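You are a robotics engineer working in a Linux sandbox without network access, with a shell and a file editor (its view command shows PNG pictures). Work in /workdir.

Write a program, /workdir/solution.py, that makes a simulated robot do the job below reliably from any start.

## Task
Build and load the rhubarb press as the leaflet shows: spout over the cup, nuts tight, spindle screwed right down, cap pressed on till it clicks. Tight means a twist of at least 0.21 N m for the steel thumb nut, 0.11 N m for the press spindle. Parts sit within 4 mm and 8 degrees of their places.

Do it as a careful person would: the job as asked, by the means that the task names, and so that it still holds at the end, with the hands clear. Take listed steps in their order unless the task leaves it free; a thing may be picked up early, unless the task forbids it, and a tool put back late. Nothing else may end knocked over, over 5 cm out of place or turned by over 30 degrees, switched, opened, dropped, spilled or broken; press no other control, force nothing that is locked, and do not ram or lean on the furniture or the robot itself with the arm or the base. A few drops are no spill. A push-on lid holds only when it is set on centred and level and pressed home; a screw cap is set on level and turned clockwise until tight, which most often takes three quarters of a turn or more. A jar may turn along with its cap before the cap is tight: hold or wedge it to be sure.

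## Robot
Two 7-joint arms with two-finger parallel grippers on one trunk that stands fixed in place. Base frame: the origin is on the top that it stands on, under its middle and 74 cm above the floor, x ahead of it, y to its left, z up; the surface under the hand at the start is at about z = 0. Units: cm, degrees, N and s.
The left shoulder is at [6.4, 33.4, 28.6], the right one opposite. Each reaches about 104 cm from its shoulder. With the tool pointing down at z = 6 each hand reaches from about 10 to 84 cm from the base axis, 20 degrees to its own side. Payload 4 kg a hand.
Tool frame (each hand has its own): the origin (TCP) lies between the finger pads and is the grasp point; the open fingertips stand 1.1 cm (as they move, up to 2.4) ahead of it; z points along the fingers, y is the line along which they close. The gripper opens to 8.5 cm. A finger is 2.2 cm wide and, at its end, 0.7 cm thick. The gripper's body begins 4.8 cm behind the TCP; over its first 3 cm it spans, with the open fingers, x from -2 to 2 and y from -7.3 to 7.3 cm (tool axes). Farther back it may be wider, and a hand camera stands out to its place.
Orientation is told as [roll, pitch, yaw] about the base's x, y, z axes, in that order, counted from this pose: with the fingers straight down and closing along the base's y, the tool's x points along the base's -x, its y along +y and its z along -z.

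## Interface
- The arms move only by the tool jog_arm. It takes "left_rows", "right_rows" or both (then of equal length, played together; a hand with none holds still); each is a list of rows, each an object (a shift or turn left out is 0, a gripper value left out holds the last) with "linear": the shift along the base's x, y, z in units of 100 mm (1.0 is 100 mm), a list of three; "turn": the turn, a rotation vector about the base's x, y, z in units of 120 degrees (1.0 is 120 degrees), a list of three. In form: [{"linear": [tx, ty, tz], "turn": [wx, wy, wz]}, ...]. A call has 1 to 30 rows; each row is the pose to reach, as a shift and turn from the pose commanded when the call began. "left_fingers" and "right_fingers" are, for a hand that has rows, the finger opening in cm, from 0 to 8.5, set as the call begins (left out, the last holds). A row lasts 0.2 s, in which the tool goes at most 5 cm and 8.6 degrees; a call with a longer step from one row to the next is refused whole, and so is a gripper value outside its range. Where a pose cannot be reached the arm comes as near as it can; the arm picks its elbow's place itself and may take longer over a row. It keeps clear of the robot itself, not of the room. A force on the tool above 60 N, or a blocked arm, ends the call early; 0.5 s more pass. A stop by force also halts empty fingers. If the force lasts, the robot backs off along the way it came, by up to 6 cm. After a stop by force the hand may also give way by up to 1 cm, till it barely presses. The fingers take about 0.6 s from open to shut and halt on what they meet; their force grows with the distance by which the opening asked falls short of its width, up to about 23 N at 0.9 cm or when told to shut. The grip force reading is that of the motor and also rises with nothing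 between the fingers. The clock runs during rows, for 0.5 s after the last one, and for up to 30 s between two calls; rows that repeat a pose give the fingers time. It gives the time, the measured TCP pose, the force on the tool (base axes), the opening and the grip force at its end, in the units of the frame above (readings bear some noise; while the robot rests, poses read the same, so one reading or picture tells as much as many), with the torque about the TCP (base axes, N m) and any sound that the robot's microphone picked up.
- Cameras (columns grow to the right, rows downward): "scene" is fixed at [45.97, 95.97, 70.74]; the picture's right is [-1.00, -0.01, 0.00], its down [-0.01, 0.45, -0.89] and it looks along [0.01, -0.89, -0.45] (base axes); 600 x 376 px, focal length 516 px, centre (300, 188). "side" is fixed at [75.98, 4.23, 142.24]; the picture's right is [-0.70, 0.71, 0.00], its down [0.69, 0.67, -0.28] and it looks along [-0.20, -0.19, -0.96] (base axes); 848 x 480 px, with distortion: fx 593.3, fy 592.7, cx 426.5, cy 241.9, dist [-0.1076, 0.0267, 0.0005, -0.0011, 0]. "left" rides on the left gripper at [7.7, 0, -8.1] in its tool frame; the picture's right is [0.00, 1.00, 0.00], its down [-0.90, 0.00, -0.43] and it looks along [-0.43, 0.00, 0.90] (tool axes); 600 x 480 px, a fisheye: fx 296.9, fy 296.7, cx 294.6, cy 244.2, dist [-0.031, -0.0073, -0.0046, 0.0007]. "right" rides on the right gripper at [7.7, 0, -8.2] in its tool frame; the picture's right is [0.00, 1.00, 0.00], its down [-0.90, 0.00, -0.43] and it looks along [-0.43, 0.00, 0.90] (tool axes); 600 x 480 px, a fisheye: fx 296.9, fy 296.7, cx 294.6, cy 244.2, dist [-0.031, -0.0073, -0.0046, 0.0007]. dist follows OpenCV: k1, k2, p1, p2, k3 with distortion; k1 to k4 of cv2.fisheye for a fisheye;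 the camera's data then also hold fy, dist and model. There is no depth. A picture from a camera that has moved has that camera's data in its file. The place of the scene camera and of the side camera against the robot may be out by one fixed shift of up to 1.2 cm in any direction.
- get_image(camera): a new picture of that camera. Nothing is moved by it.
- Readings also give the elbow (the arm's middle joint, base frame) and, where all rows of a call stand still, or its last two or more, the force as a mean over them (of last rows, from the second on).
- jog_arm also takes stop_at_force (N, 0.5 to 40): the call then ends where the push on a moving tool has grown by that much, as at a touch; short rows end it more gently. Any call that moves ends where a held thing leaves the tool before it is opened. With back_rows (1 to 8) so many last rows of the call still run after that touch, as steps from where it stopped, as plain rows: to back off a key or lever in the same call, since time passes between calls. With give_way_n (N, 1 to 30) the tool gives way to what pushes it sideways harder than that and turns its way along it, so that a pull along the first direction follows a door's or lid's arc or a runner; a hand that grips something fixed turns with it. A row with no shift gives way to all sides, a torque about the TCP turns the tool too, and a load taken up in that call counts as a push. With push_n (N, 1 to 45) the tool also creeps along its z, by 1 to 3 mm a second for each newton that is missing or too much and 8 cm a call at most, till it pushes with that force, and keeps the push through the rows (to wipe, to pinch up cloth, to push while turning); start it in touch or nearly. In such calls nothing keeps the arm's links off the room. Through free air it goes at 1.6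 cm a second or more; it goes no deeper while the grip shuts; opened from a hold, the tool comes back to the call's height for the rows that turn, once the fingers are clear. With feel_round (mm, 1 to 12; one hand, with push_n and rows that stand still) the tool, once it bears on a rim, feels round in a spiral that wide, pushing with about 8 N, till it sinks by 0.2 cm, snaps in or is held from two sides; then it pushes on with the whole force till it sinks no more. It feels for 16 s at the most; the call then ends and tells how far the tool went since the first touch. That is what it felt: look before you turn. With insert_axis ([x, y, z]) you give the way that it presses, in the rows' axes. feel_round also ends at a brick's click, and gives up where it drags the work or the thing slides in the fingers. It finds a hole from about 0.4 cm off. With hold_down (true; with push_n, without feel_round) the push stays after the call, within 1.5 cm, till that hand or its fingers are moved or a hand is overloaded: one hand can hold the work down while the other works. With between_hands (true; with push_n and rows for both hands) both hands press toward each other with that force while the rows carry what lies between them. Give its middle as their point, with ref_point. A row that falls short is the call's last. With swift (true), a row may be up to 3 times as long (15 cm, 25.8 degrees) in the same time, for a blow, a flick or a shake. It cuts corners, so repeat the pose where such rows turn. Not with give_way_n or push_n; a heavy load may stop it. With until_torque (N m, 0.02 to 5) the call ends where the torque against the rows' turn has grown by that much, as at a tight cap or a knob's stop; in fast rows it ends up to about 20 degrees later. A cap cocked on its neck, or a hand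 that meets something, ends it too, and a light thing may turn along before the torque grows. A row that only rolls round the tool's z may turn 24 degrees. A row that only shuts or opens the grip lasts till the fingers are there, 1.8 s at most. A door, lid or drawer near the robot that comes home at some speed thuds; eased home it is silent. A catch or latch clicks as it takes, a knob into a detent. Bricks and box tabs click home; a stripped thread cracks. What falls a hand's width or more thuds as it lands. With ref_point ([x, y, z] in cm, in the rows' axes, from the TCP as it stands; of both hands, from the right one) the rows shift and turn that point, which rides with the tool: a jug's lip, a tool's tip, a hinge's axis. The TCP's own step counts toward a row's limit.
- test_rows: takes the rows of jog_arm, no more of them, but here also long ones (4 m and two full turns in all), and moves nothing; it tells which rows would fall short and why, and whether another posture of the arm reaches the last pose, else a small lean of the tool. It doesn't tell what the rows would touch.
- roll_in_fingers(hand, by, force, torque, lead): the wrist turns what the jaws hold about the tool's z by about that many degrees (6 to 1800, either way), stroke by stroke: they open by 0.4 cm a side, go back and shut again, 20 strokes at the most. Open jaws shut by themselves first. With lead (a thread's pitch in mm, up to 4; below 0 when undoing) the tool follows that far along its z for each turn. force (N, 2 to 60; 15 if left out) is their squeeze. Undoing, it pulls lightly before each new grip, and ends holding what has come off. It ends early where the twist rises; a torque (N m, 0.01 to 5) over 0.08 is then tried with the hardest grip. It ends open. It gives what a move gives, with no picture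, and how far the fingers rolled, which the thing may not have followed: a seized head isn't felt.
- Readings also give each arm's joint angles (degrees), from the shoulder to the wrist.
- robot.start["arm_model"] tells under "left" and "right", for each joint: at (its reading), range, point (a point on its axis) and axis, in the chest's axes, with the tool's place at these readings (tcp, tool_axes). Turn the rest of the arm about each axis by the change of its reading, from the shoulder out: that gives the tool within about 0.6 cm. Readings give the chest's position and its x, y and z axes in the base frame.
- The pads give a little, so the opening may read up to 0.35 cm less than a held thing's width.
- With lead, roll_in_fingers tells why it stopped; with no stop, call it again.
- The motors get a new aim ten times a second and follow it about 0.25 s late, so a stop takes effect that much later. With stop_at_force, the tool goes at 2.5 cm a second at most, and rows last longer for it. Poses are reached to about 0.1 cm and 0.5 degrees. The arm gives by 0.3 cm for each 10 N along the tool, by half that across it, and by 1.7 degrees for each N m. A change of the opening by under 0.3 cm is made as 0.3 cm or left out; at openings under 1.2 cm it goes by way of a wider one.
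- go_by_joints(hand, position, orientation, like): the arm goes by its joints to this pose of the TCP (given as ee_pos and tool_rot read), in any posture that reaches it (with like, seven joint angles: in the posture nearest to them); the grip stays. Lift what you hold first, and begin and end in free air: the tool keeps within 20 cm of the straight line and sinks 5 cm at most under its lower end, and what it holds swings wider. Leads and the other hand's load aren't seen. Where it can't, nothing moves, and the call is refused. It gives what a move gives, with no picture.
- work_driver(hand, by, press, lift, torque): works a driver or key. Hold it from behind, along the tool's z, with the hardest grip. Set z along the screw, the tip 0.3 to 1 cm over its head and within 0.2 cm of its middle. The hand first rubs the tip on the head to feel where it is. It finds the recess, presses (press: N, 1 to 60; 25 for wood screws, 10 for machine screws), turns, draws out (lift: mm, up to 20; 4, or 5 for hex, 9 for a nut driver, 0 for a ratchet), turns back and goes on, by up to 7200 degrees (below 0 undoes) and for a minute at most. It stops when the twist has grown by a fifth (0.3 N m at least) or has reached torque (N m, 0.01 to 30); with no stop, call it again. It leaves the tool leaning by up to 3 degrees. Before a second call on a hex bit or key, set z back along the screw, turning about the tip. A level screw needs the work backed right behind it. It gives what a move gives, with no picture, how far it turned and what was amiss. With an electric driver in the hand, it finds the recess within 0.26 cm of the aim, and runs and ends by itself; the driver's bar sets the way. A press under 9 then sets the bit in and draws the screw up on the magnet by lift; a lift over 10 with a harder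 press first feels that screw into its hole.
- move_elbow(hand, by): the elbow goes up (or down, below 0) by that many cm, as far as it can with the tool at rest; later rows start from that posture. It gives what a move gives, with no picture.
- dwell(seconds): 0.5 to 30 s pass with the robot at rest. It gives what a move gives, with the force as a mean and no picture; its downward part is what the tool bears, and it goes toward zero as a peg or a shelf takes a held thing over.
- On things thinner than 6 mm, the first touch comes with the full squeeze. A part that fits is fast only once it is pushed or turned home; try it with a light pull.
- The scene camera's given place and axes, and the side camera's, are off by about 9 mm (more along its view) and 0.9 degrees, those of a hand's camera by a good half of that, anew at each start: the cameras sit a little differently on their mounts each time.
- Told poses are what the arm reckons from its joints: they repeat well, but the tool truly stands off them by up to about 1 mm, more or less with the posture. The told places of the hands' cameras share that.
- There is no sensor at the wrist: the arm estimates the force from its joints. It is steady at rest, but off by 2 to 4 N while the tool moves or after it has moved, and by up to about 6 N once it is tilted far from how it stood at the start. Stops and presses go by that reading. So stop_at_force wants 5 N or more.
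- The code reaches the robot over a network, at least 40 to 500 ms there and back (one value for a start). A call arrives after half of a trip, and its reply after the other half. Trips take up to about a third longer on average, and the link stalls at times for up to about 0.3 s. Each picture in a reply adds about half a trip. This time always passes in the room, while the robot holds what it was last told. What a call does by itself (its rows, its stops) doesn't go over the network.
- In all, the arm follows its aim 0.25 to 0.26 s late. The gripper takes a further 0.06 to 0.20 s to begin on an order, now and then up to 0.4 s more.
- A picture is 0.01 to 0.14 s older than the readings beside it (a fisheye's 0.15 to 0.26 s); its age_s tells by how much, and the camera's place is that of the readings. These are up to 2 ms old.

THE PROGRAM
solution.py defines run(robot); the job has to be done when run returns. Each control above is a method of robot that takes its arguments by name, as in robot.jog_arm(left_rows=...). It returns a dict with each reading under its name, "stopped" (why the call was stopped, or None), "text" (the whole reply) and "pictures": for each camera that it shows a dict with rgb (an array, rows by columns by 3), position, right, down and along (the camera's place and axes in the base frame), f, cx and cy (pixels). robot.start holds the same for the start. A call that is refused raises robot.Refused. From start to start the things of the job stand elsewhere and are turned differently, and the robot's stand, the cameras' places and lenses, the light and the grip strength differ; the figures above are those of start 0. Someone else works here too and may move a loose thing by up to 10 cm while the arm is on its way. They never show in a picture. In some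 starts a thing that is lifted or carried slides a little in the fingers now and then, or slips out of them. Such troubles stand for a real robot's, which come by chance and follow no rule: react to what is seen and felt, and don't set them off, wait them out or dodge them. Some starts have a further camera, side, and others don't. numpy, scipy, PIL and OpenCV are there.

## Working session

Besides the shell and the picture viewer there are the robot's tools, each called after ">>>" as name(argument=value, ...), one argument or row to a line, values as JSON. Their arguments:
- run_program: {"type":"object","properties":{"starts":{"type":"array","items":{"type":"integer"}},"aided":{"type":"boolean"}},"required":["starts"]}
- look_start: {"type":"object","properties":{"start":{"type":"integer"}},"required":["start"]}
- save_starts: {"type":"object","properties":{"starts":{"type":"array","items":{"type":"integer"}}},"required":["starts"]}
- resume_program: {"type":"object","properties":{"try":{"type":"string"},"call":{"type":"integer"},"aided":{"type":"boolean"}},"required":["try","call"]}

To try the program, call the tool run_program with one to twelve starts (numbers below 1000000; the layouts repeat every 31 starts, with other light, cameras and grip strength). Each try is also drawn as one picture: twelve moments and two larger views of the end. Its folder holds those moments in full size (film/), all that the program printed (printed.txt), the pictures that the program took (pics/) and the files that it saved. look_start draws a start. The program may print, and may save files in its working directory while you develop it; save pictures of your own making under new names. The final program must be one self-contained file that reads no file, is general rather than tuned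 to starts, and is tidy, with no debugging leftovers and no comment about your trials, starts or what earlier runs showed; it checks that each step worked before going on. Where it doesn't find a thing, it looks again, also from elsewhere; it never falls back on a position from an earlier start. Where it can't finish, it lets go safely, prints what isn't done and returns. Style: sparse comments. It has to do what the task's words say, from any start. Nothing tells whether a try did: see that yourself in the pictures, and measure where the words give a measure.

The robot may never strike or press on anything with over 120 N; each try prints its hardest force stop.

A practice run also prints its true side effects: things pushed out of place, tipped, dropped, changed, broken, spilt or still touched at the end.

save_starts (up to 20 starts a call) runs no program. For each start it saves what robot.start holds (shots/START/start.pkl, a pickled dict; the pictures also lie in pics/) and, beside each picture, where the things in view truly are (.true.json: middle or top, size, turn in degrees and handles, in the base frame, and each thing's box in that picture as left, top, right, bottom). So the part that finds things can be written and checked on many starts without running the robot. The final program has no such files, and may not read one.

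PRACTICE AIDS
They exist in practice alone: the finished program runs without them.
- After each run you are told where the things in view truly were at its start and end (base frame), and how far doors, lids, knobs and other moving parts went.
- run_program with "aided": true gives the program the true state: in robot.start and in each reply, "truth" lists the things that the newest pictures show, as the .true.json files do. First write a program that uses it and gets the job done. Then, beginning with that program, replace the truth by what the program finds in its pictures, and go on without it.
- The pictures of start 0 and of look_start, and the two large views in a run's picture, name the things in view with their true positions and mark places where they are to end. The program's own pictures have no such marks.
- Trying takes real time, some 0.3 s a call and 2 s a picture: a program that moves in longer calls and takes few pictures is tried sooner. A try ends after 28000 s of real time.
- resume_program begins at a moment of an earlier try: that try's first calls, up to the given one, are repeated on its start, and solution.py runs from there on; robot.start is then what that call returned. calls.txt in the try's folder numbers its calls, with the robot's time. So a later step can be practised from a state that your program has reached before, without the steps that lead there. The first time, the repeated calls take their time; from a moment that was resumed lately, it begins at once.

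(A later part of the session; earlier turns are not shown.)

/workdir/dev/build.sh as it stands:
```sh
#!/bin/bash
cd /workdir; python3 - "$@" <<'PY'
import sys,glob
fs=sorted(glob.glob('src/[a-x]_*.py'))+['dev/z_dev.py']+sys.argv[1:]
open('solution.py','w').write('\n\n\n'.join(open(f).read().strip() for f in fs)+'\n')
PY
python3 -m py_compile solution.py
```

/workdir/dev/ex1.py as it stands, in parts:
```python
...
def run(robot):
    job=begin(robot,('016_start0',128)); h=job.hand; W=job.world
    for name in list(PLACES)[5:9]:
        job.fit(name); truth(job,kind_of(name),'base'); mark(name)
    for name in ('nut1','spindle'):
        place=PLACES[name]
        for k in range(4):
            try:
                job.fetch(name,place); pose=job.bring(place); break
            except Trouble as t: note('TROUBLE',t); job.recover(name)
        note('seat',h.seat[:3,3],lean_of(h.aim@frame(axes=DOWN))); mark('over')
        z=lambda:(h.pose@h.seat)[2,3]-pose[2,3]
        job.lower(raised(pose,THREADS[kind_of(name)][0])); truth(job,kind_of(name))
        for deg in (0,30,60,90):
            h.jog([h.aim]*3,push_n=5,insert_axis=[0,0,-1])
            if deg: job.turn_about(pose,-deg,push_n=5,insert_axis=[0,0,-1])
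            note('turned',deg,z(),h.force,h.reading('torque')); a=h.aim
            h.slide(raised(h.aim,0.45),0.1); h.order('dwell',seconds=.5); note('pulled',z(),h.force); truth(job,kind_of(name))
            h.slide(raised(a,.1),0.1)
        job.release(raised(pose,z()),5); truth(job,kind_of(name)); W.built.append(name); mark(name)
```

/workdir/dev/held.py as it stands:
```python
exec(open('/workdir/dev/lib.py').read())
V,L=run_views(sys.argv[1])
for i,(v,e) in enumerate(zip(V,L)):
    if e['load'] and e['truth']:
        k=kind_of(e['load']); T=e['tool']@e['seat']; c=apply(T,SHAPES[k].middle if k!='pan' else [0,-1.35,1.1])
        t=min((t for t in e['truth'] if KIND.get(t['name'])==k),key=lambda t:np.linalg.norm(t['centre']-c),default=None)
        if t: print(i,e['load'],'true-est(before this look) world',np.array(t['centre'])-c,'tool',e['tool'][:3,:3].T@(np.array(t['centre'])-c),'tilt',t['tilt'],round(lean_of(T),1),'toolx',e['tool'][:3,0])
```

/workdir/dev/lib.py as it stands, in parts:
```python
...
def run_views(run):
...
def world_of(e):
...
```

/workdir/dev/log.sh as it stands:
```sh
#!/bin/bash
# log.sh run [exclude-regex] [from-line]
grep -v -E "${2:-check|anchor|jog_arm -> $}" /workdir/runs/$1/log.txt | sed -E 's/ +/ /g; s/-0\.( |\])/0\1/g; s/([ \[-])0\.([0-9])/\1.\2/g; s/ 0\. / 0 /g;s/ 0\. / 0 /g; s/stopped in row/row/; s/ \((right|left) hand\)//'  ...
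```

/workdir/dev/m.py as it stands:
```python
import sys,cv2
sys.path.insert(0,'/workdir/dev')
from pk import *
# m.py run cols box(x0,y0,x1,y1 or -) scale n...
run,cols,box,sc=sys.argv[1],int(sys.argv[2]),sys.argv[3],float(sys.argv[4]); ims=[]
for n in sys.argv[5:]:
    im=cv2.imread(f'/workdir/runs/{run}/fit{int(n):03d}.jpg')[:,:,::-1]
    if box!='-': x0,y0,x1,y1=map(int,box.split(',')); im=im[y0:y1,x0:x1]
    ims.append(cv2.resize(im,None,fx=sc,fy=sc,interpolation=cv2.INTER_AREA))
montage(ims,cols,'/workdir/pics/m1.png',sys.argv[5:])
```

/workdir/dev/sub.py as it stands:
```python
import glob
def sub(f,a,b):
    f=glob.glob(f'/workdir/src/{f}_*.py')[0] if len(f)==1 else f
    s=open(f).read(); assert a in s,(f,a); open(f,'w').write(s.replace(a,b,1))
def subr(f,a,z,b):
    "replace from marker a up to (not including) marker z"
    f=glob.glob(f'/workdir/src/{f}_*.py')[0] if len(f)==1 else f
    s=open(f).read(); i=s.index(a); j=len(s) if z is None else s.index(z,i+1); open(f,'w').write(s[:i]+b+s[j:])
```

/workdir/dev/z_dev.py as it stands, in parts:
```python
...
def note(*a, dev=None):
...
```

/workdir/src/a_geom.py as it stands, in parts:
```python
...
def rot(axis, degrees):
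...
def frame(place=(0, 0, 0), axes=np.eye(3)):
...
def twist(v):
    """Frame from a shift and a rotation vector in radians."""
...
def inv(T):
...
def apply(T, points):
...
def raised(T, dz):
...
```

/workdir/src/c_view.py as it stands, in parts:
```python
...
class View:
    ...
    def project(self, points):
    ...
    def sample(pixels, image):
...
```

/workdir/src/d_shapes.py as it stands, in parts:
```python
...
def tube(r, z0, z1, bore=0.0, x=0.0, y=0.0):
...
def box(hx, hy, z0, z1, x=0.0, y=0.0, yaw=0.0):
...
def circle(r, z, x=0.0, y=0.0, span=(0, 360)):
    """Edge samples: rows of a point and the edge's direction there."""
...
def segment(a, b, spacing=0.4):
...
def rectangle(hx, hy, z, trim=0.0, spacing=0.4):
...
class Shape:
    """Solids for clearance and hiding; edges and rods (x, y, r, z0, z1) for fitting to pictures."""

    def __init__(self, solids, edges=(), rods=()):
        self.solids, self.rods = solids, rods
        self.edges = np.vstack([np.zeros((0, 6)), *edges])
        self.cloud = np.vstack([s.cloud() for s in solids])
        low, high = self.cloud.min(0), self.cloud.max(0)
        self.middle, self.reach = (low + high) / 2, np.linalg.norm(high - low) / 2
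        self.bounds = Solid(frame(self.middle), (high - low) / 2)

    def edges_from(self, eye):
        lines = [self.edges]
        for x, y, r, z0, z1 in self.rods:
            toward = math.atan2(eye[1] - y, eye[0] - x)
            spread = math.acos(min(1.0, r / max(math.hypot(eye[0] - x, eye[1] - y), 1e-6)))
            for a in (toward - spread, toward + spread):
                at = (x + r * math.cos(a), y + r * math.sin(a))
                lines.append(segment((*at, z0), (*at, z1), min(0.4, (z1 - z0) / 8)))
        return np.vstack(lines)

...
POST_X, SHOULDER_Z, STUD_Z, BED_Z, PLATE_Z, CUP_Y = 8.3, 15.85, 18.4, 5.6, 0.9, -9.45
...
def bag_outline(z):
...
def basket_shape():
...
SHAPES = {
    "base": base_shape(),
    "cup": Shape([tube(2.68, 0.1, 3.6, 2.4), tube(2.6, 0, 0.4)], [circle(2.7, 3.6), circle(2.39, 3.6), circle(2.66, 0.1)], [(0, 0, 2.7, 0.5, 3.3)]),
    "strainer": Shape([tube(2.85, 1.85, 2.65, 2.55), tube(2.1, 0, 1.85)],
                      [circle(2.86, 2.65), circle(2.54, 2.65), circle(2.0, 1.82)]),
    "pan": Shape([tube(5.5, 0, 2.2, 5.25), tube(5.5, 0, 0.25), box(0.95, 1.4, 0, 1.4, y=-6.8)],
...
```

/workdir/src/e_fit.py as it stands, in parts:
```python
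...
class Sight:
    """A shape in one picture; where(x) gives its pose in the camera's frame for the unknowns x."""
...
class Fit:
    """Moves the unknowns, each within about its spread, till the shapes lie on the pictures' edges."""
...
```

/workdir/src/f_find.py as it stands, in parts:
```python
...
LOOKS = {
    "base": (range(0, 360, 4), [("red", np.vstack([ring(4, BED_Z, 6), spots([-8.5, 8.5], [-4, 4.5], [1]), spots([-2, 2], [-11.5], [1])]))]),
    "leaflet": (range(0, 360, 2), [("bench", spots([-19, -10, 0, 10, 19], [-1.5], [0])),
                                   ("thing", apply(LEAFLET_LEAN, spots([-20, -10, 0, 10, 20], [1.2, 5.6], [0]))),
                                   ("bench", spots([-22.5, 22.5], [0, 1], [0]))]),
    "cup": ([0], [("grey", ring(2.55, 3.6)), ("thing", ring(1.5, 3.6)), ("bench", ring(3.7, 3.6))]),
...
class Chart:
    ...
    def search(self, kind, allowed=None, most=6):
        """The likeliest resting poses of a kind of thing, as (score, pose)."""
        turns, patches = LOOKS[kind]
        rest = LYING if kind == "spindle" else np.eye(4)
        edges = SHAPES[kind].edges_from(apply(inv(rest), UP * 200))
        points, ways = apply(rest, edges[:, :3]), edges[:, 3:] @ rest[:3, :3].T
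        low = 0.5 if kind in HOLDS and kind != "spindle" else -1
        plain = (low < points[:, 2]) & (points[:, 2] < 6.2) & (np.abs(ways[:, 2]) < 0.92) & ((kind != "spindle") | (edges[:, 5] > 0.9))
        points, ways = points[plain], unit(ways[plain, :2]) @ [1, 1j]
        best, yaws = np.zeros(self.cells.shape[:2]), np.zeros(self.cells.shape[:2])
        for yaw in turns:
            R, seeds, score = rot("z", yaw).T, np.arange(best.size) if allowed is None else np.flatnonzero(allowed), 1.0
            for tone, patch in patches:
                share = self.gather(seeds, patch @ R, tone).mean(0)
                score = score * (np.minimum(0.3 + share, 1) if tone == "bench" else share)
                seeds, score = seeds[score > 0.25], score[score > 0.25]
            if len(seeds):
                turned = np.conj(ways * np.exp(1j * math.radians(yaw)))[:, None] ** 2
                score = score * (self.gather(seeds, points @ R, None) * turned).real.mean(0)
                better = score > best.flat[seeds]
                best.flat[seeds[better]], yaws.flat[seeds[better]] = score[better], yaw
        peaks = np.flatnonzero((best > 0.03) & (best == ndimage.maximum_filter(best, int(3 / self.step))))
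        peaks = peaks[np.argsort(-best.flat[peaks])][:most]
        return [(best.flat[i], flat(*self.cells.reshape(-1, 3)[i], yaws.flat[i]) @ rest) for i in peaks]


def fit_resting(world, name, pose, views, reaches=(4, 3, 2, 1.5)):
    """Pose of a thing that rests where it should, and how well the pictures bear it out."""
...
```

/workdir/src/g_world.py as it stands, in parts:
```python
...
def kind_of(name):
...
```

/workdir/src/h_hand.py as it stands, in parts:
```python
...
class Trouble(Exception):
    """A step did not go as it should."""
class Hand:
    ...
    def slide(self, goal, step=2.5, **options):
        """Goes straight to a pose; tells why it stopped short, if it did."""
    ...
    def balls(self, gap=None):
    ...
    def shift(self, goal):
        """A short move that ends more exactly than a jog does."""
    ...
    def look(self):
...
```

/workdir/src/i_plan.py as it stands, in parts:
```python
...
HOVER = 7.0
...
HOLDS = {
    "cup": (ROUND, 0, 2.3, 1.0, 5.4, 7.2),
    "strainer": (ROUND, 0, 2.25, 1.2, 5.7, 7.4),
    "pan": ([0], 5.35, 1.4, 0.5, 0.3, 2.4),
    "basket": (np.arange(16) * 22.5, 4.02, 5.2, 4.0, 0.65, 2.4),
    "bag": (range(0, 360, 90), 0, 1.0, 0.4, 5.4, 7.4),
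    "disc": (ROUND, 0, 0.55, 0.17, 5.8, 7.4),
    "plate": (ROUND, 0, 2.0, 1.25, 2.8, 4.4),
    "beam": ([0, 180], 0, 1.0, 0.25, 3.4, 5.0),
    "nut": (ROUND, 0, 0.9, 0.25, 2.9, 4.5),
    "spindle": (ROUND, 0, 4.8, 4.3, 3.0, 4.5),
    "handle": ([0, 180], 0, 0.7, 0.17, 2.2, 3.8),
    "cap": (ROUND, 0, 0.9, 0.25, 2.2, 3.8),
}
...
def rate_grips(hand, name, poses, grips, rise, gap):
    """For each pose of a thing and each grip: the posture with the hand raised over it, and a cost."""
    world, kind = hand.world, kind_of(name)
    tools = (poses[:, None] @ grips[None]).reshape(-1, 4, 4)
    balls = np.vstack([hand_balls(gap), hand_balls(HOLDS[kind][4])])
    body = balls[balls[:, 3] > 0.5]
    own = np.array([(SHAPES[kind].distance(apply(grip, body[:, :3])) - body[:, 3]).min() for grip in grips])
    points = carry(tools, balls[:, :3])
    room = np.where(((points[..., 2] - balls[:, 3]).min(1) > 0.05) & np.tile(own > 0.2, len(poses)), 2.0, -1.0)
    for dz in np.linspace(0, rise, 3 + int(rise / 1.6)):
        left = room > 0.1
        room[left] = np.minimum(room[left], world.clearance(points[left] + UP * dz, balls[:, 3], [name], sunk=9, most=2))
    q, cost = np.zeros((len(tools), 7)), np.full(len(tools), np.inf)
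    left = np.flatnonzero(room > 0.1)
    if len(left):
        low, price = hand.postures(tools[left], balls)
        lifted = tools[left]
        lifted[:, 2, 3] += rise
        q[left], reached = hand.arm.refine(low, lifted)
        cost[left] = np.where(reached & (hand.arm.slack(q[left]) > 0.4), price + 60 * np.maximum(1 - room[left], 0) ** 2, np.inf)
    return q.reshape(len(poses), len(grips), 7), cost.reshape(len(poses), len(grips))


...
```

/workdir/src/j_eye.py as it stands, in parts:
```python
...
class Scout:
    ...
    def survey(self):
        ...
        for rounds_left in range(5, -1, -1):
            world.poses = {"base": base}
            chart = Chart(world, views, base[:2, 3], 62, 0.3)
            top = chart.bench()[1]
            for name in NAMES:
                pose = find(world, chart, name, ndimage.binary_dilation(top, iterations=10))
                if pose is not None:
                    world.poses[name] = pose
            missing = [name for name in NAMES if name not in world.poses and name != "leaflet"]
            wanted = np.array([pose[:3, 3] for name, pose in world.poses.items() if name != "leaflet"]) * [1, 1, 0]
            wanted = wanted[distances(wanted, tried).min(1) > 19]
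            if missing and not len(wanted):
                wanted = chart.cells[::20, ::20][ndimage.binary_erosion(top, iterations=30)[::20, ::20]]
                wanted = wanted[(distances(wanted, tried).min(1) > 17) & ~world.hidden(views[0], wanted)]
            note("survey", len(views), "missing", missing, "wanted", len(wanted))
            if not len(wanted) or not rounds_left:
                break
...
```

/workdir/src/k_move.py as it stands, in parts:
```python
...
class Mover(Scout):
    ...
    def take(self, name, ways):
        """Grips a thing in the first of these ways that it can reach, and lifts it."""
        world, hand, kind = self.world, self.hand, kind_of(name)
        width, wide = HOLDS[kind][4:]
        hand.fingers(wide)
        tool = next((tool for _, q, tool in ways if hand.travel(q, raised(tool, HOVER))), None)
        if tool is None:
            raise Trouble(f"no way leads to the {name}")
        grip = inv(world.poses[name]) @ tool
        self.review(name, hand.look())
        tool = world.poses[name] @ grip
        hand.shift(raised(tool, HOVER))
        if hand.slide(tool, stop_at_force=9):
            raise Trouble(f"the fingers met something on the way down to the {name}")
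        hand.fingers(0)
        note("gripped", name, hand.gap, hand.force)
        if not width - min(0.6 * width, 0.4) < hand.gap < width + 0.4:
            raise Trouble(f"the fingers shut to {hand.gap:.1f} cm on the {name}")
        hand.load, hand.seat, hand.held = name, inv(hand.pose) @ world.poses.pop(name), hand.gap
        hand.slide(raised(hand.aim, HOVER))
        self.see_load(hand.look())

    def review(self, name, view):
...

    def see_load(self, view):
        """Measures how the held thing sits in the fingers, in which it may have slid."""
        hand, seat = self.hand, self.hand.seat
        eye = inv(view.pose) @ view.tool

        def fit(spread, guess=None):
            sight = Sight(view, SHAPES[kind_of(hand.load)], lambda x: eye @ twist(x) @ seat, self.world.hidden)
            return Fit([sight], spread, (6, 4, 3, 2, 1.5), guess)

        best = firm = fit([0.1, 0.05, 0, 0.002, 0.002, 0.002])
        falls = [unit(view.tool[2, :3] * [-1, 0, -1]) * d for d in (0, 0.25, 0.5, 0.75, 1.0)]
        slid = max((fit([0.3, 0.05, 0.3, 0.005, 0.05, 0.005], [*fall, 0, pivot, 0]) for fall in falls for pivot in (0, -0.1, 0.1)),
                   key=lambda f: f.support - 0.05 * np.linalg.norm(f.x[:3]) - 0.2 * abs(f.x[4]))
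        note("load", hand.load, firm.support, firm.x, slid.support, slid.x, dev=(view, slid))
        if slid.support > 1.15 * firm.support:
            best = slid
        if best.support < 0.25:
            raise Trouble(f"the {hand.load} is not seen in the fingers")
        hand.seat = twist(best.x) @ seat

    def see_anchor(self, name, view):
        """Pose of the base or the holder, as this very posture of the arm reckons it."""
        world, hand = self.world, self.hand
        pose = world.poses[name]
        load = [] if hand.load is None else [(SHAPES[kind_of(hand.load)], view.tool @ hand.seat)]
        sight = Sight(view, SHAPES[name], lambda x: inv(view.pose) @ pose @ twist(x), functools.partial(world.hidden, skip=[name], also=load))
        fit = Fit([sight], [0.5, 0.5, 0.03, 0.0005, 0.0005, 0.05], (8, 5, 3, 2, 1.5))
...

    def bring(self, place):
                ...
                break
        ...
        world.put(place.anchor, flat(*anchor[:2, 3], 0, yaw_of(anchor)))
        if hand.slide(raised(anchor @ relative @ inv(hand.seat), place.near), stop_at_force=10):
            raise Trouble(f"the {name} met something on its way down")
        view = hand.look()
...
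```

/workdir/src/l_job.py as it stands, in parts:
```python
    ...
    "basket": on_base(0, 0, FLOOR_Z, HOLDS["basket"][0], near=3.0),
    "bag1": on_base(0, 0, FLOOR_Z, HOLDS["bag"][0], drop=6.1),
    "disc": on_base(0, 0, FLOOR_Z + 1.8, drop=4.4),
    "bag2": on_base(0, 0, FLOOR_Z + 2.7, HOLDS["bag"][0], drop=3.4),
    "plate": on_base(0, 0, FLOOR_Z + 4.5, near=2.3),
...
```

>>> resume_program(
  try="016_start0",
  call=128,
  aided=true,
)

```text
start 0: the program ran to its end; ended at 290 s after 45 calls; force stops 0; side effects: none; picture: runs/017_start0/film.png
truly, at the start (base frame, cm): press base middle [46.7, -28.9, 9.2], turned 135.0 degrees; juice cup middle [55.0, -15.1, 1.8], turned 80.0 degrees; juice strainer middle [38.6, 0.1, 1.3], turned 140.0 degrees; juice pan middle [68.7, -35.0, 1.1], turned -137.0 degrees; press basket middle [81.2, -41.6, 2.9], turned 146.0 degrees; rhubarb pulp bag middle [61.4, -44.9, 0.9], turned 146.0 degrees; drain disc middle [63.4, -65.4, 0.5], turned 34.0 degrees; rhubarb pulp bag middle [34.0, -38.9, 0.9], turned 35.0 degrees; press plate middle [51.6, -50.0, 1.4], turned -123.0 degrees; press beam middle [19.4, 2.7, 0.9], turned 26.0 degrees; press handle middle [20.8, -26.4, 0.7], turned -55.0 degrees; steel thumb nut middle [31.0, -16.7, 0.8], turned -29.0 degrees; steel thumb nut middle [29.1, -23.1, 0.8], turned -8.0 degrees; press spindle middle [40.4, -12.4, 1.4], turned 99.0 degrees; spindle cap middle [34.7, 5.6, 0.9], turned 128.0 degrees; rhubarb press leaflet middle [28.1, -53.8, 13.3], turned 135.0 degrees
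truly, at the end (base frame, cm): press base middle [46.7, -28.9, 9.2], turned 135.0 degrees; juice cup middle [51.0, -24.6, 2.8], turned 20.0 degrees; juice strainer middle [51.0, -24.6, 4.1], turned 95.0 degrees; juice pan middle [45.2, -30.5, 6.7], turned 134.0 degrees; press basket middle [44.2, -31.4, 8.9], turned -158.0 degrees; rhubarb pulp bag middle [61.4, -44.9, 0.9], turned 146.0 degrees; drain disc middle [44.3, -31.3, 8.3], turned 39.0 degrees; rhubarb pulp bag middle [44.2, -31.3, 6.9], turned 44.0 degrees; press plate middle [51.6, -50.0, 1.4], turned -123.0 degrees; press beam middle [19.4, 2.7, 0.9], turned 26.0 degrees; press handle middle [20.8, -26.4, 0.7], turned -55.0 degrees; steel thumb nut middle [31.0, -16.7, 0.8], turned -29.0 degrees; steel thumb nut middle [29.1, -23.1, 0.8], turned -8.0 degrees; press spindle middle [40.4, -12.4, 1.4], turned 99.0 degrees; spindle cap middle [34.7, 5.6, 0.9], turned 128.0 degrees; rhubarb press leaflet middle [28.1, -53.8, 13.3], turned 135.0 degrees
the disc slipped out of the fingers
the disc slipped out of the fingers
EXC Trouble('the disc is not to be found') search:1281 < recover:1504 < fit:1556 < run:1639 < run:1624
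```

```bash
cd /workdir && dev/log.sh 017_start0 "check|anchor|jog_arm -> $| load (disc|bag|plate|beam)"
```

```text
[128|p0] ways disc [(11, 0), (11, 0), (11, 0)]
[136|p1] gripped disc 5.78 [-.9 .6 -.5]
[139|p2] go_by_joints -> stopped: the held thing left the tool; the commanded pose is now the measured one
[139|p2] TROUBLE the disc slipped out of the fingers
[140|p2] search disc 0 False
[142|p3] search disc 1 [-.1 -1.42]
[142|p3] ways disc [(8, 0), (8, 0), (8, 0)]
[148|p4] gripped disc 5.78 [-.9 1.2 .6]
[158|p7] jog_arm -> row 8: the held thing left the tool; the commanded pose is now the measured one
[158|p7] TROUBLE the disc slipped out of the fingers
[159|p7] search disc 0 False
[163|p8] search disc 1 False
[167|p10] search disc 3 False
[173|p13] search disc 6 False
[173|p13] EXC Trouble('the disc is not to be found') search:1281 < recover:1504 < fit:1556 < run:1639 < run:1624
```

```bash
cd /workdir && dev/log.sh 017_start0 | grep load; python3 dev/held.py 017_start0 | cut -c1-130; sed -n '/^13[4-9] /,/^160 /p' runs/017_start0/calls.txt | awk '{printf "%s:%s:%s ",$1,$2,substr($4,1,3)}'; python3 dev/m.py 017_start0 4 350,400,850,900 .8 1 2 3 5
```

```text
[138|p2]#1 load disc .58 [ .02 -.03 0 0 -.02 0 ] .62 [-.03 -.02 .12 .02 -1.29 0 ]
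[150|p5]#2 load disc .52 [-.08 -.02 0 .01 -.01 0 ] .65 [-.24 -.05 .13 .02 -.19 0 ]
[153|p6]#3 load disc .55 [ .02 -.02 0 0 .02 0 ] .60 [ .06 -.04 -.07 .01 .88 .01]
[155|p7]#5 load disc .22 [-.02 -.02 0 0 0 0 ] .59 [ .17 -.03 .16 .05 2.56 0 ]
1 disc true-est(before this look) world [-0.04  0.   -0.02] tool [0.02 0.03 0.02] tilt 0 0.3 toolx [-0.5  -0.87 -0.  ]
4 disc true-est(before this look) world [-0.02 -0.07  0.09] tool [ 0.05 -0.05 -0.09] tilt 0 0.1 toolx [-0.87 -0.5   0.  ]
5 disc true-est(before this look) world [-0.18 -0.16  0.12] tool [ 0.23 -0.05 -0.12] tilt 0 0.2 toolx [-0.87 -0.5   0.  ]
6 disc true-est(before this look) world [-0.26 -0.08 -0.28] tool [0.27 0.06 0.28] tilt 0 0.2 toolx [-0.87 -0.5   0.  ]
134:243.9:go_ 135:247.3:jog 136:248.9:jog 137:250.2:jog 138:250.2:get 139:251.7:go_ 140:253.2:jog 141:255.3:go_ 142:255.4:get 143:257.1:jog 144:259.1:go_ 145:259.2:get 146:260.0:go_ 147:263.4:jog 148:264.9:jog 149:266.2:jog 150:266.3:get 151:269.5:go_ 152:270.6:go_ 153:270.6:get 154:274.2:jog 155:274.3:get 156:275.5:go_ 157:276.4:jog 158:278.2:jog 159:279.7:jog 160:280.8:go_ 
```

View /workdir/pics/m1.png

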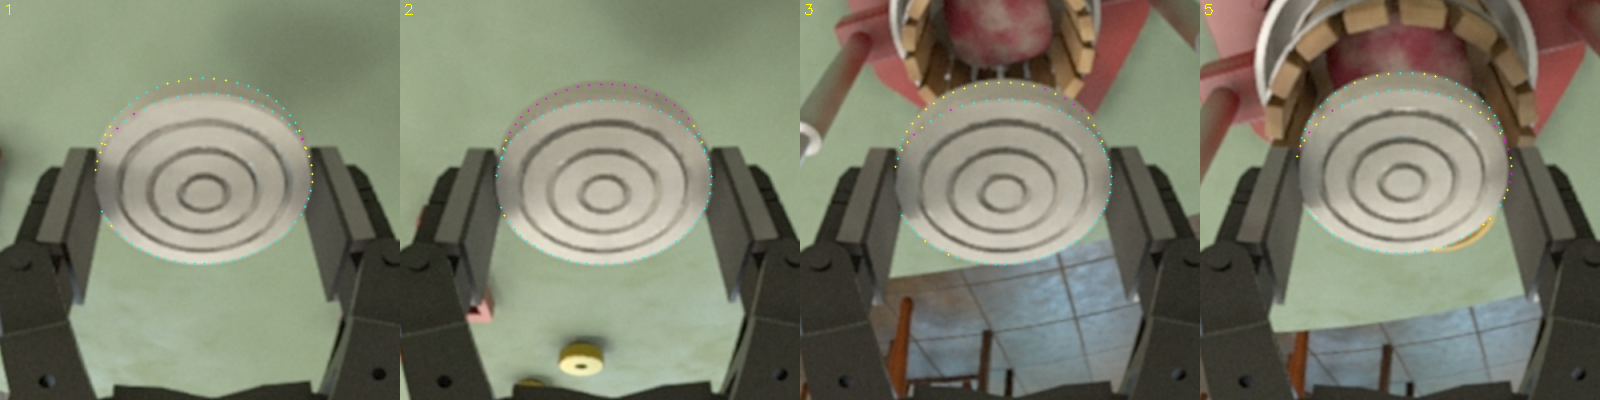

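```bash
cd /workdir && cat > /tmp/t.py <<'EOF'
exec(open('/workdir/dev/lib.py').read())
D=[]
for run,ii in (('013_start0',(6,7)),('016_start0',(41,42))):
    V,L=run_views(run); e=L[ii[1]]; D.append((world_of(e),e['tool']@e['seat'],[V[i] for i in ii]))
def sc(edges):
    SHAPES['disc']=Shape([tube(2.88,0,.88)],edges); return np.mean([fit_resting(W,'disc',T,V,(3,2,1.5))[1].support for W,T,V in D])
for W,T,V in D:
  T,f=fit_resting(W,'disc',T,V); v=V[1]; r=np.arange(.3,3.1,.05); a=np.radians(np.arange(0,360,5))
  P=apply(T,np.dstack([r[:,None]*np.cos(a),r[:,None]*np.sin(a),np.full((len(r),len(a)),.9)]))
  print(' '.join(f'{x:.2f}:{y:.0f}' for x,y in zip(r,np.median(v.sample(v.project(P),v.rgb).mean(2),1))))
EOF
python3 /tmp/t.py
```

```text
0.30:133 0.35:133 0.40:131 0.45:123 0.50:110 0.55:96 0.60:86 0.65:105 0.70:118 0.75:130 0.80:134 0.85:133 0.90:134 0.95:135 1.00:135 1.05:135 1.10:136 1.15:136 1.20:130 1.25:124 1.30:112 1.35:97 1.40:86 1.45:100 1.50:113 1.55:124 1.60:136 1.65:137 1.70:138 1.75:136 1.80:138 1.85:139 1.90:140 1.95:141 2.00:141 2.05:128 2.10:115 2.15:105 2.20:100 2.25:89 2.30:100 2.35:119 2.40:130 2.45:147 2.50:150 2.55:149 2.60:149 2.65:150 2.70:149 2.75:143 2.80:125 2.85:113 2.90:109 2.95:107 3.00:101 3.05:82
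0.30:129 0.35:131 0.40:127 0.45:114 0.50:97 0.55:88 0.60:77 0.65:87 0.70:102 0.75:118 0.80:132 0.85:134 0.90:135 0.95:135 1.00:135 1.05:136 1.10:137 1.15:137 1.20:133 1.25:122 1.30:99 1.35:88 1.40:92 1.45:100 1.50:109 1.55:121 1.60:139 1.65:147 1.70:146 1.75:147 1.80:148 1.85:150 1.90:150 1.95:150 2.00:145 2.05:129 2.10:116 2.15:110 2.20:100 2.25:101 2.30:110 2.35:132 2.40:150 2.45:153 2.50:153 2.55:155 2.60:155 2.65:156 2.70:155 2.75:148 2.80:137 2.85:129 2.90:111 2.95:84 3.00:67 3.05:63
```

```bash
cd /workdir && python3 - <<'EOF'
exec(open('/workdir/dev/sub.py').read())
sub('d','''    """Solids for clearance and hiding; edges and rods (x, y, r, z0, z1) for fitting to pictures."""

    def __init__(self, solids, edges=(), rods=()):
        self.solids, self.rods = solids, rods
''','''    """Solids for clearance and hiding; edges, rods (x, y, r, z0, z1) and fine edges for fitting to pictures."""

    def __init__(self, solids, edges=(), rods=(), fine=()):
        self.solids, self.rods, self.fine = solids, rods, fine
''')
sub('d','lines = [self.edges]','lines = [self.edges, *(self.fine if np.linalg.norm(eye) < 22 else ())]')
subr('d','    "cup": Shape','    "leaflet"','''    "cup": Shape([tube(2.68, 0.1, 3.6, 2.4), tube(2.6, 0, 0.4)], [circle(2.7, 3.6), circle(2.39, 3.6)],
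                 [(0, 0, 2.7, 0.5, 3.3)], [circle(2.66, 0.1)]),
    "strainer": Shape([tube(2.85, 1.85, 2.65, 2.55), tube(2.1, 0, 1.85)],
                      [circle(2.86, 2.65), circle(2.54, 2.65), circle(2.0, 1.82)], fine=[circle(2.86, 1.87)]),
    "pan": Shape([tube(5.5, 0, 2.2, 5.25), tube(5.5, 0, 0.25), box(0.95, 1.4, 0, 1.4, y=-6.8)],
                 [circle(5.5, 2.2, span=(-78, 258)), circle(5.2, 2.2, span=(-78, 258)),
                  *(segment((x, -5.5, 2.2), (x, -8.2, 1.1), 0.25) for x in (-0.95, 0.95))], fine=[circle(5.5, 0.03)]),
    "basket": basket_shape(),
    "bag": Shape([tube(2.62, 0.45, 1.45), box(2.1, 2.1, 0.45, 1.45), tube(1.8, 0, 1.8)], [bag_outline(1.45)], fine=[bag_outline(0.45)]),
    "disc": Shape([tube(2.88, 0, 0.8), tube(2.75, 0, 0.9)], [circle(2.86, 0.86)],
                  fine=[circle(2.88, 0.05), *(circle(r + side, 0.9) for r in (0.59, 1.39, 2.22) for side in (-0.11, 0.11))]),
    "plate": Shape([tube(3.55, 0, 1.0), tube(1.4, 1.0, 2.8)], [circle(3.55, 1.0), circle(1.39, 2.8)],
                   [(0, 0, 1.4, 1.2, 2.7)], [circle(3.55, 0.03)]),
    "beam": Shape([box(9.9, 1.7, 0, 1.8)],
                  [rectangle(9.9, 1.7, 1.8), circle(0.59, 1.8), circle(0.47, 1.8, POST_X), circle(0.47, 1.8, -POST_X)]),
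    "nut": Shape([tube(1.45, 0.1, 1.47), tube(1.25, 0, 1.6)], [circle(1.45, 1.47), circle(0.43, 1.6)], fine=[circle(1.45, 0.12)]),
    "spindle": Shape([tube(0.6, 0, 4.1), tube(1.5, 4.1, 5.5), box(0.48, 0.48, 5.5, 6.8), tube(0.3, 6.8, 7.7)],
                     [circle(1.5, 4.1), circle(1.5, 5.5), circle(0.55, 0)],
                     [(0, 0, 0.57, 0.2, 4.0), (0, 0, 1.5, 4.1, 5.5), (0, 0, 0.3, 6.8, 7.6)]),
    "square": Shape([tube(1.5, 4.1, 5.5), box(0.48, 0.48, 5.5, 6.8), tube(0.3, 6.8, 7.7)],
                    [rectangle(0.48, 0.48, 6.8, spacing=0.1), rectangle(0.48, 0.48, 5.5, spacing=0.1),
                     *(segment((x, y, 5.5), (x, y, 6.8), 0.15) for x in (-0.48, 0.48) for y in (-0.48, 0.48))]),
    "handle": Shape([box(5.2, 1.08, 0, 1.3)], [rectangle(5.2, 1.09, 1.3, 0.45), rectangle(0.52, 0.52, 1.3, spacing=0.2)]),
    "cap": Shape([tube(1.08, 0, 1.4)], [circle(1.09, 1.4), circle(1.09, 0.05)], [(0, 0, 1.1, 0.1, 1.3)]),
    "holder": Shape([box(2.2, 2.2, 0, 4.5)], [rectangle(2.2, 2.2, 4.5, spacing=0.3), circle(0.68, 4.5)]),
''')
sub('f','''low = 0.5 if kind in HOLDS and kind != "spindle" else -1
        plain = (low < points[:, 2]) & (points[:, 2] < 6.2) & ''','plain = (points[:, 2] < 6.2) & ')
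subr('k','    def see_load','    def see_anchor','''    def see_load(self, view, resting=False):
        """Measures how the held thing sits in the fingers; once lifted, it may have slid down in them."""
        hand, seat = self.hand, self.hand.seat
        eye = inv(view.pose) @ view.tool
        fall = frame(axes=rot("y", math.degrees(math.atan2(-view.tool[2, 0], -view.tool[2, 2]))))

        def fit(spread, guess=None):
            sight = Sight(view, SHAPES[kind_of(hand.load)], lambda x: eye @ fall @ twist(x) @ inv(fall) @ seat, self.world.hidden)
            return Fit([sight], spread, (5, 3, 2, 1.5), guess)

        def likeliest(spread, across, down, pivots):
            fits = [fit(spread, [x, 0, z, 0, pivot, 0]) for x in across for z in down for pivot in pivots]
            return max(fits, key=lambda f: f.support - 0.04 * np.linalg.norm(f.x[:3]) - 0.2 * abs(f.x[4]))

        if resting:
            best = likeliest([0.2, 0.1, 0, 0, 0, 0.02 * (len(LOOKS[kind_of(hand.load)][0]) > 1)], (0, -0.2, 0.2), [0], [0])
            note("seat", hand.load, best.support, best.x, dev=(view, best))
        else:
            best = fit([0.003, 0.01, 0.003, 0, 0, 0.001])
            slid = likeliest([0.003, 0.02, 0.3, 0.002, 0.004, 0.001], [0], (0, -0.25, 0.25, 0.5, 0.75, 1), [0])
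            free = likeliest([0.3, 0.05, 0.3, 0.01, 0.05, 0.01], (0, -0.3, 0.3), (slid.x[2],), (0, -0.12, 0.12))
            note("load", hand.load, best.support, slid.support, slid.x[2], free.support, free.x, dev=(view, free))
            for other, margin in ((slid, 1.08), (free, 1.2)):
                best = other if other.support > margin * best.support else best
        if best.support < 0.25:
            raise Trouble(f"the {hand.load} is not seen in the fingers")
        hand.seat = fall @ twist(best.x) @ inv(fall) @ seat

''')
sub('k','''        hand.slide(raised(hand.aim, HOVER))
        self.see_load(hand.look())
''','''        self.see_load(hand.look(), resting=True)
        hand.slide(raised(hand.aim, HOVER))
''')
sub('k','''        if hand.slide(raised(anchor @ relative @ inv(hand.seat), place.near), stop_at_force=10):
''','''        over = raised(anchor @ relative @ inv(hand.seat), place.near)
        hand.shift(raised(over, hand.aim[2, 3] - over[2, 3]))
        if over[2, 3] < hand.aim[2, 3] - 4 and hand.slide(raised(over, 3)) or hand.slide(over, stop_at_force=10):
''')
sub('i','"bag": (range(0, 360, 90), 0, 1.0, 0.4,','"bag": (range(0, 360, 90), 0, 1.0, 0.2,')
sub('i','0.55, 0.17, 5.8','0.55, 0.1, 5.8'); sub('i','0.7, 0.17, 2.2','0.7, 0.12, 2.2')
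sub('i','0.9, 0.25, 2.9','0.9, 0.15, 2.85'); sub('i','0.9, 0.25, 2.2','0.9, 0.15, 2.2'); sub('i','1.0, 0.25, 3.4','1.0, 0.15, 3.4')
sub('i','(points[..., 2] - balls[:, 3]).min(1) > 0.05','(points[..., 2] - balls[:, 3]).min(1) > 0.0')
sub('l','drop=6.1','drop=6.2');sub('l','drop=3.4','drop=3.5')
s=open('/workdir/dev/ex1.py').read()
s=s.replace("('016_start0',128)","('013_start0',206)").replace('[5:9]','[9:9]')
open('/workdir/dev/ex1.py','w').write(s)
EOF
dev/build.sh dev/ex1.py
```

```text
(no output)
```

>>> resume_program(
  try="013_start0",
  call=206,
  aided=true,
)

```text
start 0: the program ran to its end; ended at 487 s after 117 calls; force stops 0; side effects: pr spindle is still touched; picture: runs/018_start0/film.png
truly, at the start (base frame, cm): press base middle [46.7, -28.9, 9.2], turned 135.0 degrees; juice cup middle [55.0, -15.1, 1.8], turned 80.0 degrees; juice strainer middle [38.6, 0.1, 1.3], turned 140.0 degrees; juice pan middle [68.7, -35.0, 1.1], turned -137.0 degrees; press basket middle [81.2, -41.6, 2.9], turned 146.0 degrees; rhubarb pulp bag middle [61.4, -44.9, 0.9], turned 146.0 degrees; drain disc middle [63.4, -65.4, 0.5], turned 34.0 degrees; rhubarb pulp bag middle [34.0, -38.9, 0.9], turned 35.0 degrees; press plate middle [51.6, -50.0, 1.4], turned -123.0 degrees; press beam middle [19.4, 2.7, 0.9], turned 26.0 degrees; press handle middle [20.8, -26.4, 0.7], turned -55.0 degrees; steel thumb nut middle [31.0, -16.7, 0.8], turned -29.0 degrees; steel thumb nut middle [29.1, -23.1, 0.8], turned -8.0 degrees; press spindle middle [40.4, -12.4, 1.4], turned 99.0 degrees; spindle cap middle [34.7, 5.6, 0.9], turned 128.0 degrees; rhubarb press leaflet middle [28.1, -53.8, 13.3], turned 135.0 degrees
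truly, at the end (base frame, cm): press base middle [46.7, -28.9, 9.2], turned 135.0 degrees; juice cup middle [50.9, -24.6, 2.8], turned 111.0 degrees; juice strainer middle [50.9, -24.6, 4.1], turned 126.0 degrees; juice pan middle [45.2, -30.5, 6.7], turned 135.0 degrees; press basket middle [44.3, -31.3, 8.9], turned -156.0 degrees; rhubarb pulp bag middle [44.6, -31.7, 9.6], turned 134.0 degrees; rhubarb pulp bag middle [44.1, -31.4, 6.9], turned 45.0 degrees; press plate middle [50.5, -49.8, 1.4], turned -117.0 degrees; press beam middle [44.3, -31.3, 16.7], turned -45.0 degrees; press handle middle [20.8, -26.4, 0.7], turned -55.0 degrees; steel thumb nut middle [24.8, -32.7, 0.8], turned 152.0 degrees; steel thumb nut middle [29.1, -23.1, 0.8], turned -8.0 degrees; press spindle middle [-2.5, 17.1, 11.5], turned 89.0 degrees; spindle cap middle [34.7, 5.6, 0.9], turned 128.0 degrees; tart middle [28.1, 42.4, 1.9], turned 119.0 degrees; tart middle [22.2, 48.2, 1.9], turned 156.0 degrees
EXC KeyError('spindle') fetch:1481 < run:1656 < run:1636
```

```bash
cd /workdir && dev/log.sh 018_start0
```

```text
[206|p0] ways nut1 [(46, 0), (46, 0), (46, 0)]
[213|p1] gripped nut1 2.87 [-.8 .2 .4]
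[214|p2]#1 seat nut1 .53 [-.01 .02 0 0 0 0 ]
[219|p3]#2 load nut1 .47 .48 -.03 .62 [ .07 -.01 -.08 -.01 -2.06 0 ]
[222|p4]#4 load nut1 .49 .66 .06 .71 [ .03 0 .04 -.01 -.82 0 ]
[223|p4] seat [-.03 .03 2.47] 2.18
[223|p4] MARK over 9 s
[225|p4] jog_arm -> row 9: force
[225|p4] lowered .06 [-.8 -.1 .5]
[226|p5] TRUTH nut[ 8.3 -.44 19.3 ] y-155 t7 nut[16.53 4.61 .8 ] y-143 t0
[227|p5] turned 0 .80 [-1.9 -.4 4.5] [-.03 .01 .08]
[229|p5] pulled 1.00 [ 0 0 -.8]
[230|p6] TRUTH nut[ 8.3 -.44 19.4 ] y-155 t7 nut[16.53 4.61 .8 ] y-143 t0
[233|p6] turned 30 .82 [-1.1 -.8 5.4] [.14 .17 .13]
[235|p6] pulled 1.04 [-.6 .1 -1.6]
[236|p7] TRUTH nut[ 8.02 -.44 19.5 ] y175 t7 nut[16.53 4.61 .8 ] y-143 t0
[239|p7] turned 60 .81 [-.6 -.2 3.1] [.07 .05 .15]
[241|p7] pulled 1.11 [-.7 -.3 -1.6]
[242|p8] TRUTH nut[ 7.88 -.01 19.6 ] y115 t6 nut[16.53 4.61 .8 ] y-143 t0
[245|p8] turned 90 .81 [-.9 2.2 4.4] [-.1 .07 .02]
[247|p8] pulled 1.05 [-.9 .6 -.8]
[248|p9] TRUTH nut[ 8.24 .48 19.5 ] y25 t6 nut[16.53 4.61 .8 ] y-143 t0
[250|p9] jog_arm -> heard: thud
[252|p10] TRUTH nut[12.83 14.46 .8 ] y17 t0 nut[16.53 4.61 .8 ] y-143 t0
[252|p10] MARK nut1 29 s
[252|p10] ways spindle []
[252|p10] stage right [18.69 1.69] 32.79
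[260|p11] gripped spindle 2.97 [-1. 1.3 .4]
[261|p12]#6 seat spindle .44 [-.02 -.02 0 0 0 -.22]
[264|p13]#7 load spindle .26 .43 .08 .51 [-.14 -.01 .23 0 -1.91 -.2 ]
[266|p13] jog_arm -> row 10: force
[266|p13] lowered -.02 [-.7 .1 .2]
[268|p13] ways spindle []
[268|p13] stage right [ 9.69 10.69] 10.42
[275|p14] gripped spindle 2.97 [1.1 1. 1.7]
[276|p15]#8 seat spindle .38 [-.12 -.01 0 0 0 -.65]
[279|p16]#9 load spindle .24 .31 -.31 .58 [ .07 -.02 .28 -.32 -7.63 1.23]
[281|p16] lowered -.33 [ .6 -.3 -.7]
[283|p16] ways spindle []
[283|p16] stage right [ 9.69 19.69] 2.41
[289|p17] gripped spindle 2.97 [1.7 .3 1.4]
[290|p18]#10 seat spindle .35 [-.11 -.01 0 0 0 .06]
[294|p19]#11 load spindle .18 .21 -.04 .31 [ .16 -.01 .15 .13 -4.09 -.35]
[296|p19] lowered -.22 [ .5 -.9 2.6]
[298|p19] TROUBLE no hand can get hold of the spindle
[300|p19] ways spindle []
[300|p19] stage right [-5.31 19.69] 1.93
[306|p20] gripped spindle 2.97 [ .1 -1. 1.1]
[307|p21]#12 seat spindle .37 [ .07 .08 0 0 0 -.5 ]
[310|p22]#13 load spindle .21 .23 -.10 .33 [-.25 .04 .14 -.12 -.91 .13]
[312|p22] jog_arm -> row 10: force
[312|p22] lowered -.25 [1.2 1.8 2. ]
[314|p22] ways spindle []
[314|p22] stage right [-20.31 19.69] 1.97
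[317|p23] search spindle 1 [.4 .45]
[320|p23] gripped spindle 2.97 [ .7 -.5 1.4]
[321|p24]#14 seat spindle .47 [-.14 .06 0 0 0 -.07]
[322|p24] TROUBLE no way leads to the spindle's place
[323|p24] EXC KeyError('spindle') fetch:1481 < run:1656 < run:1636
```

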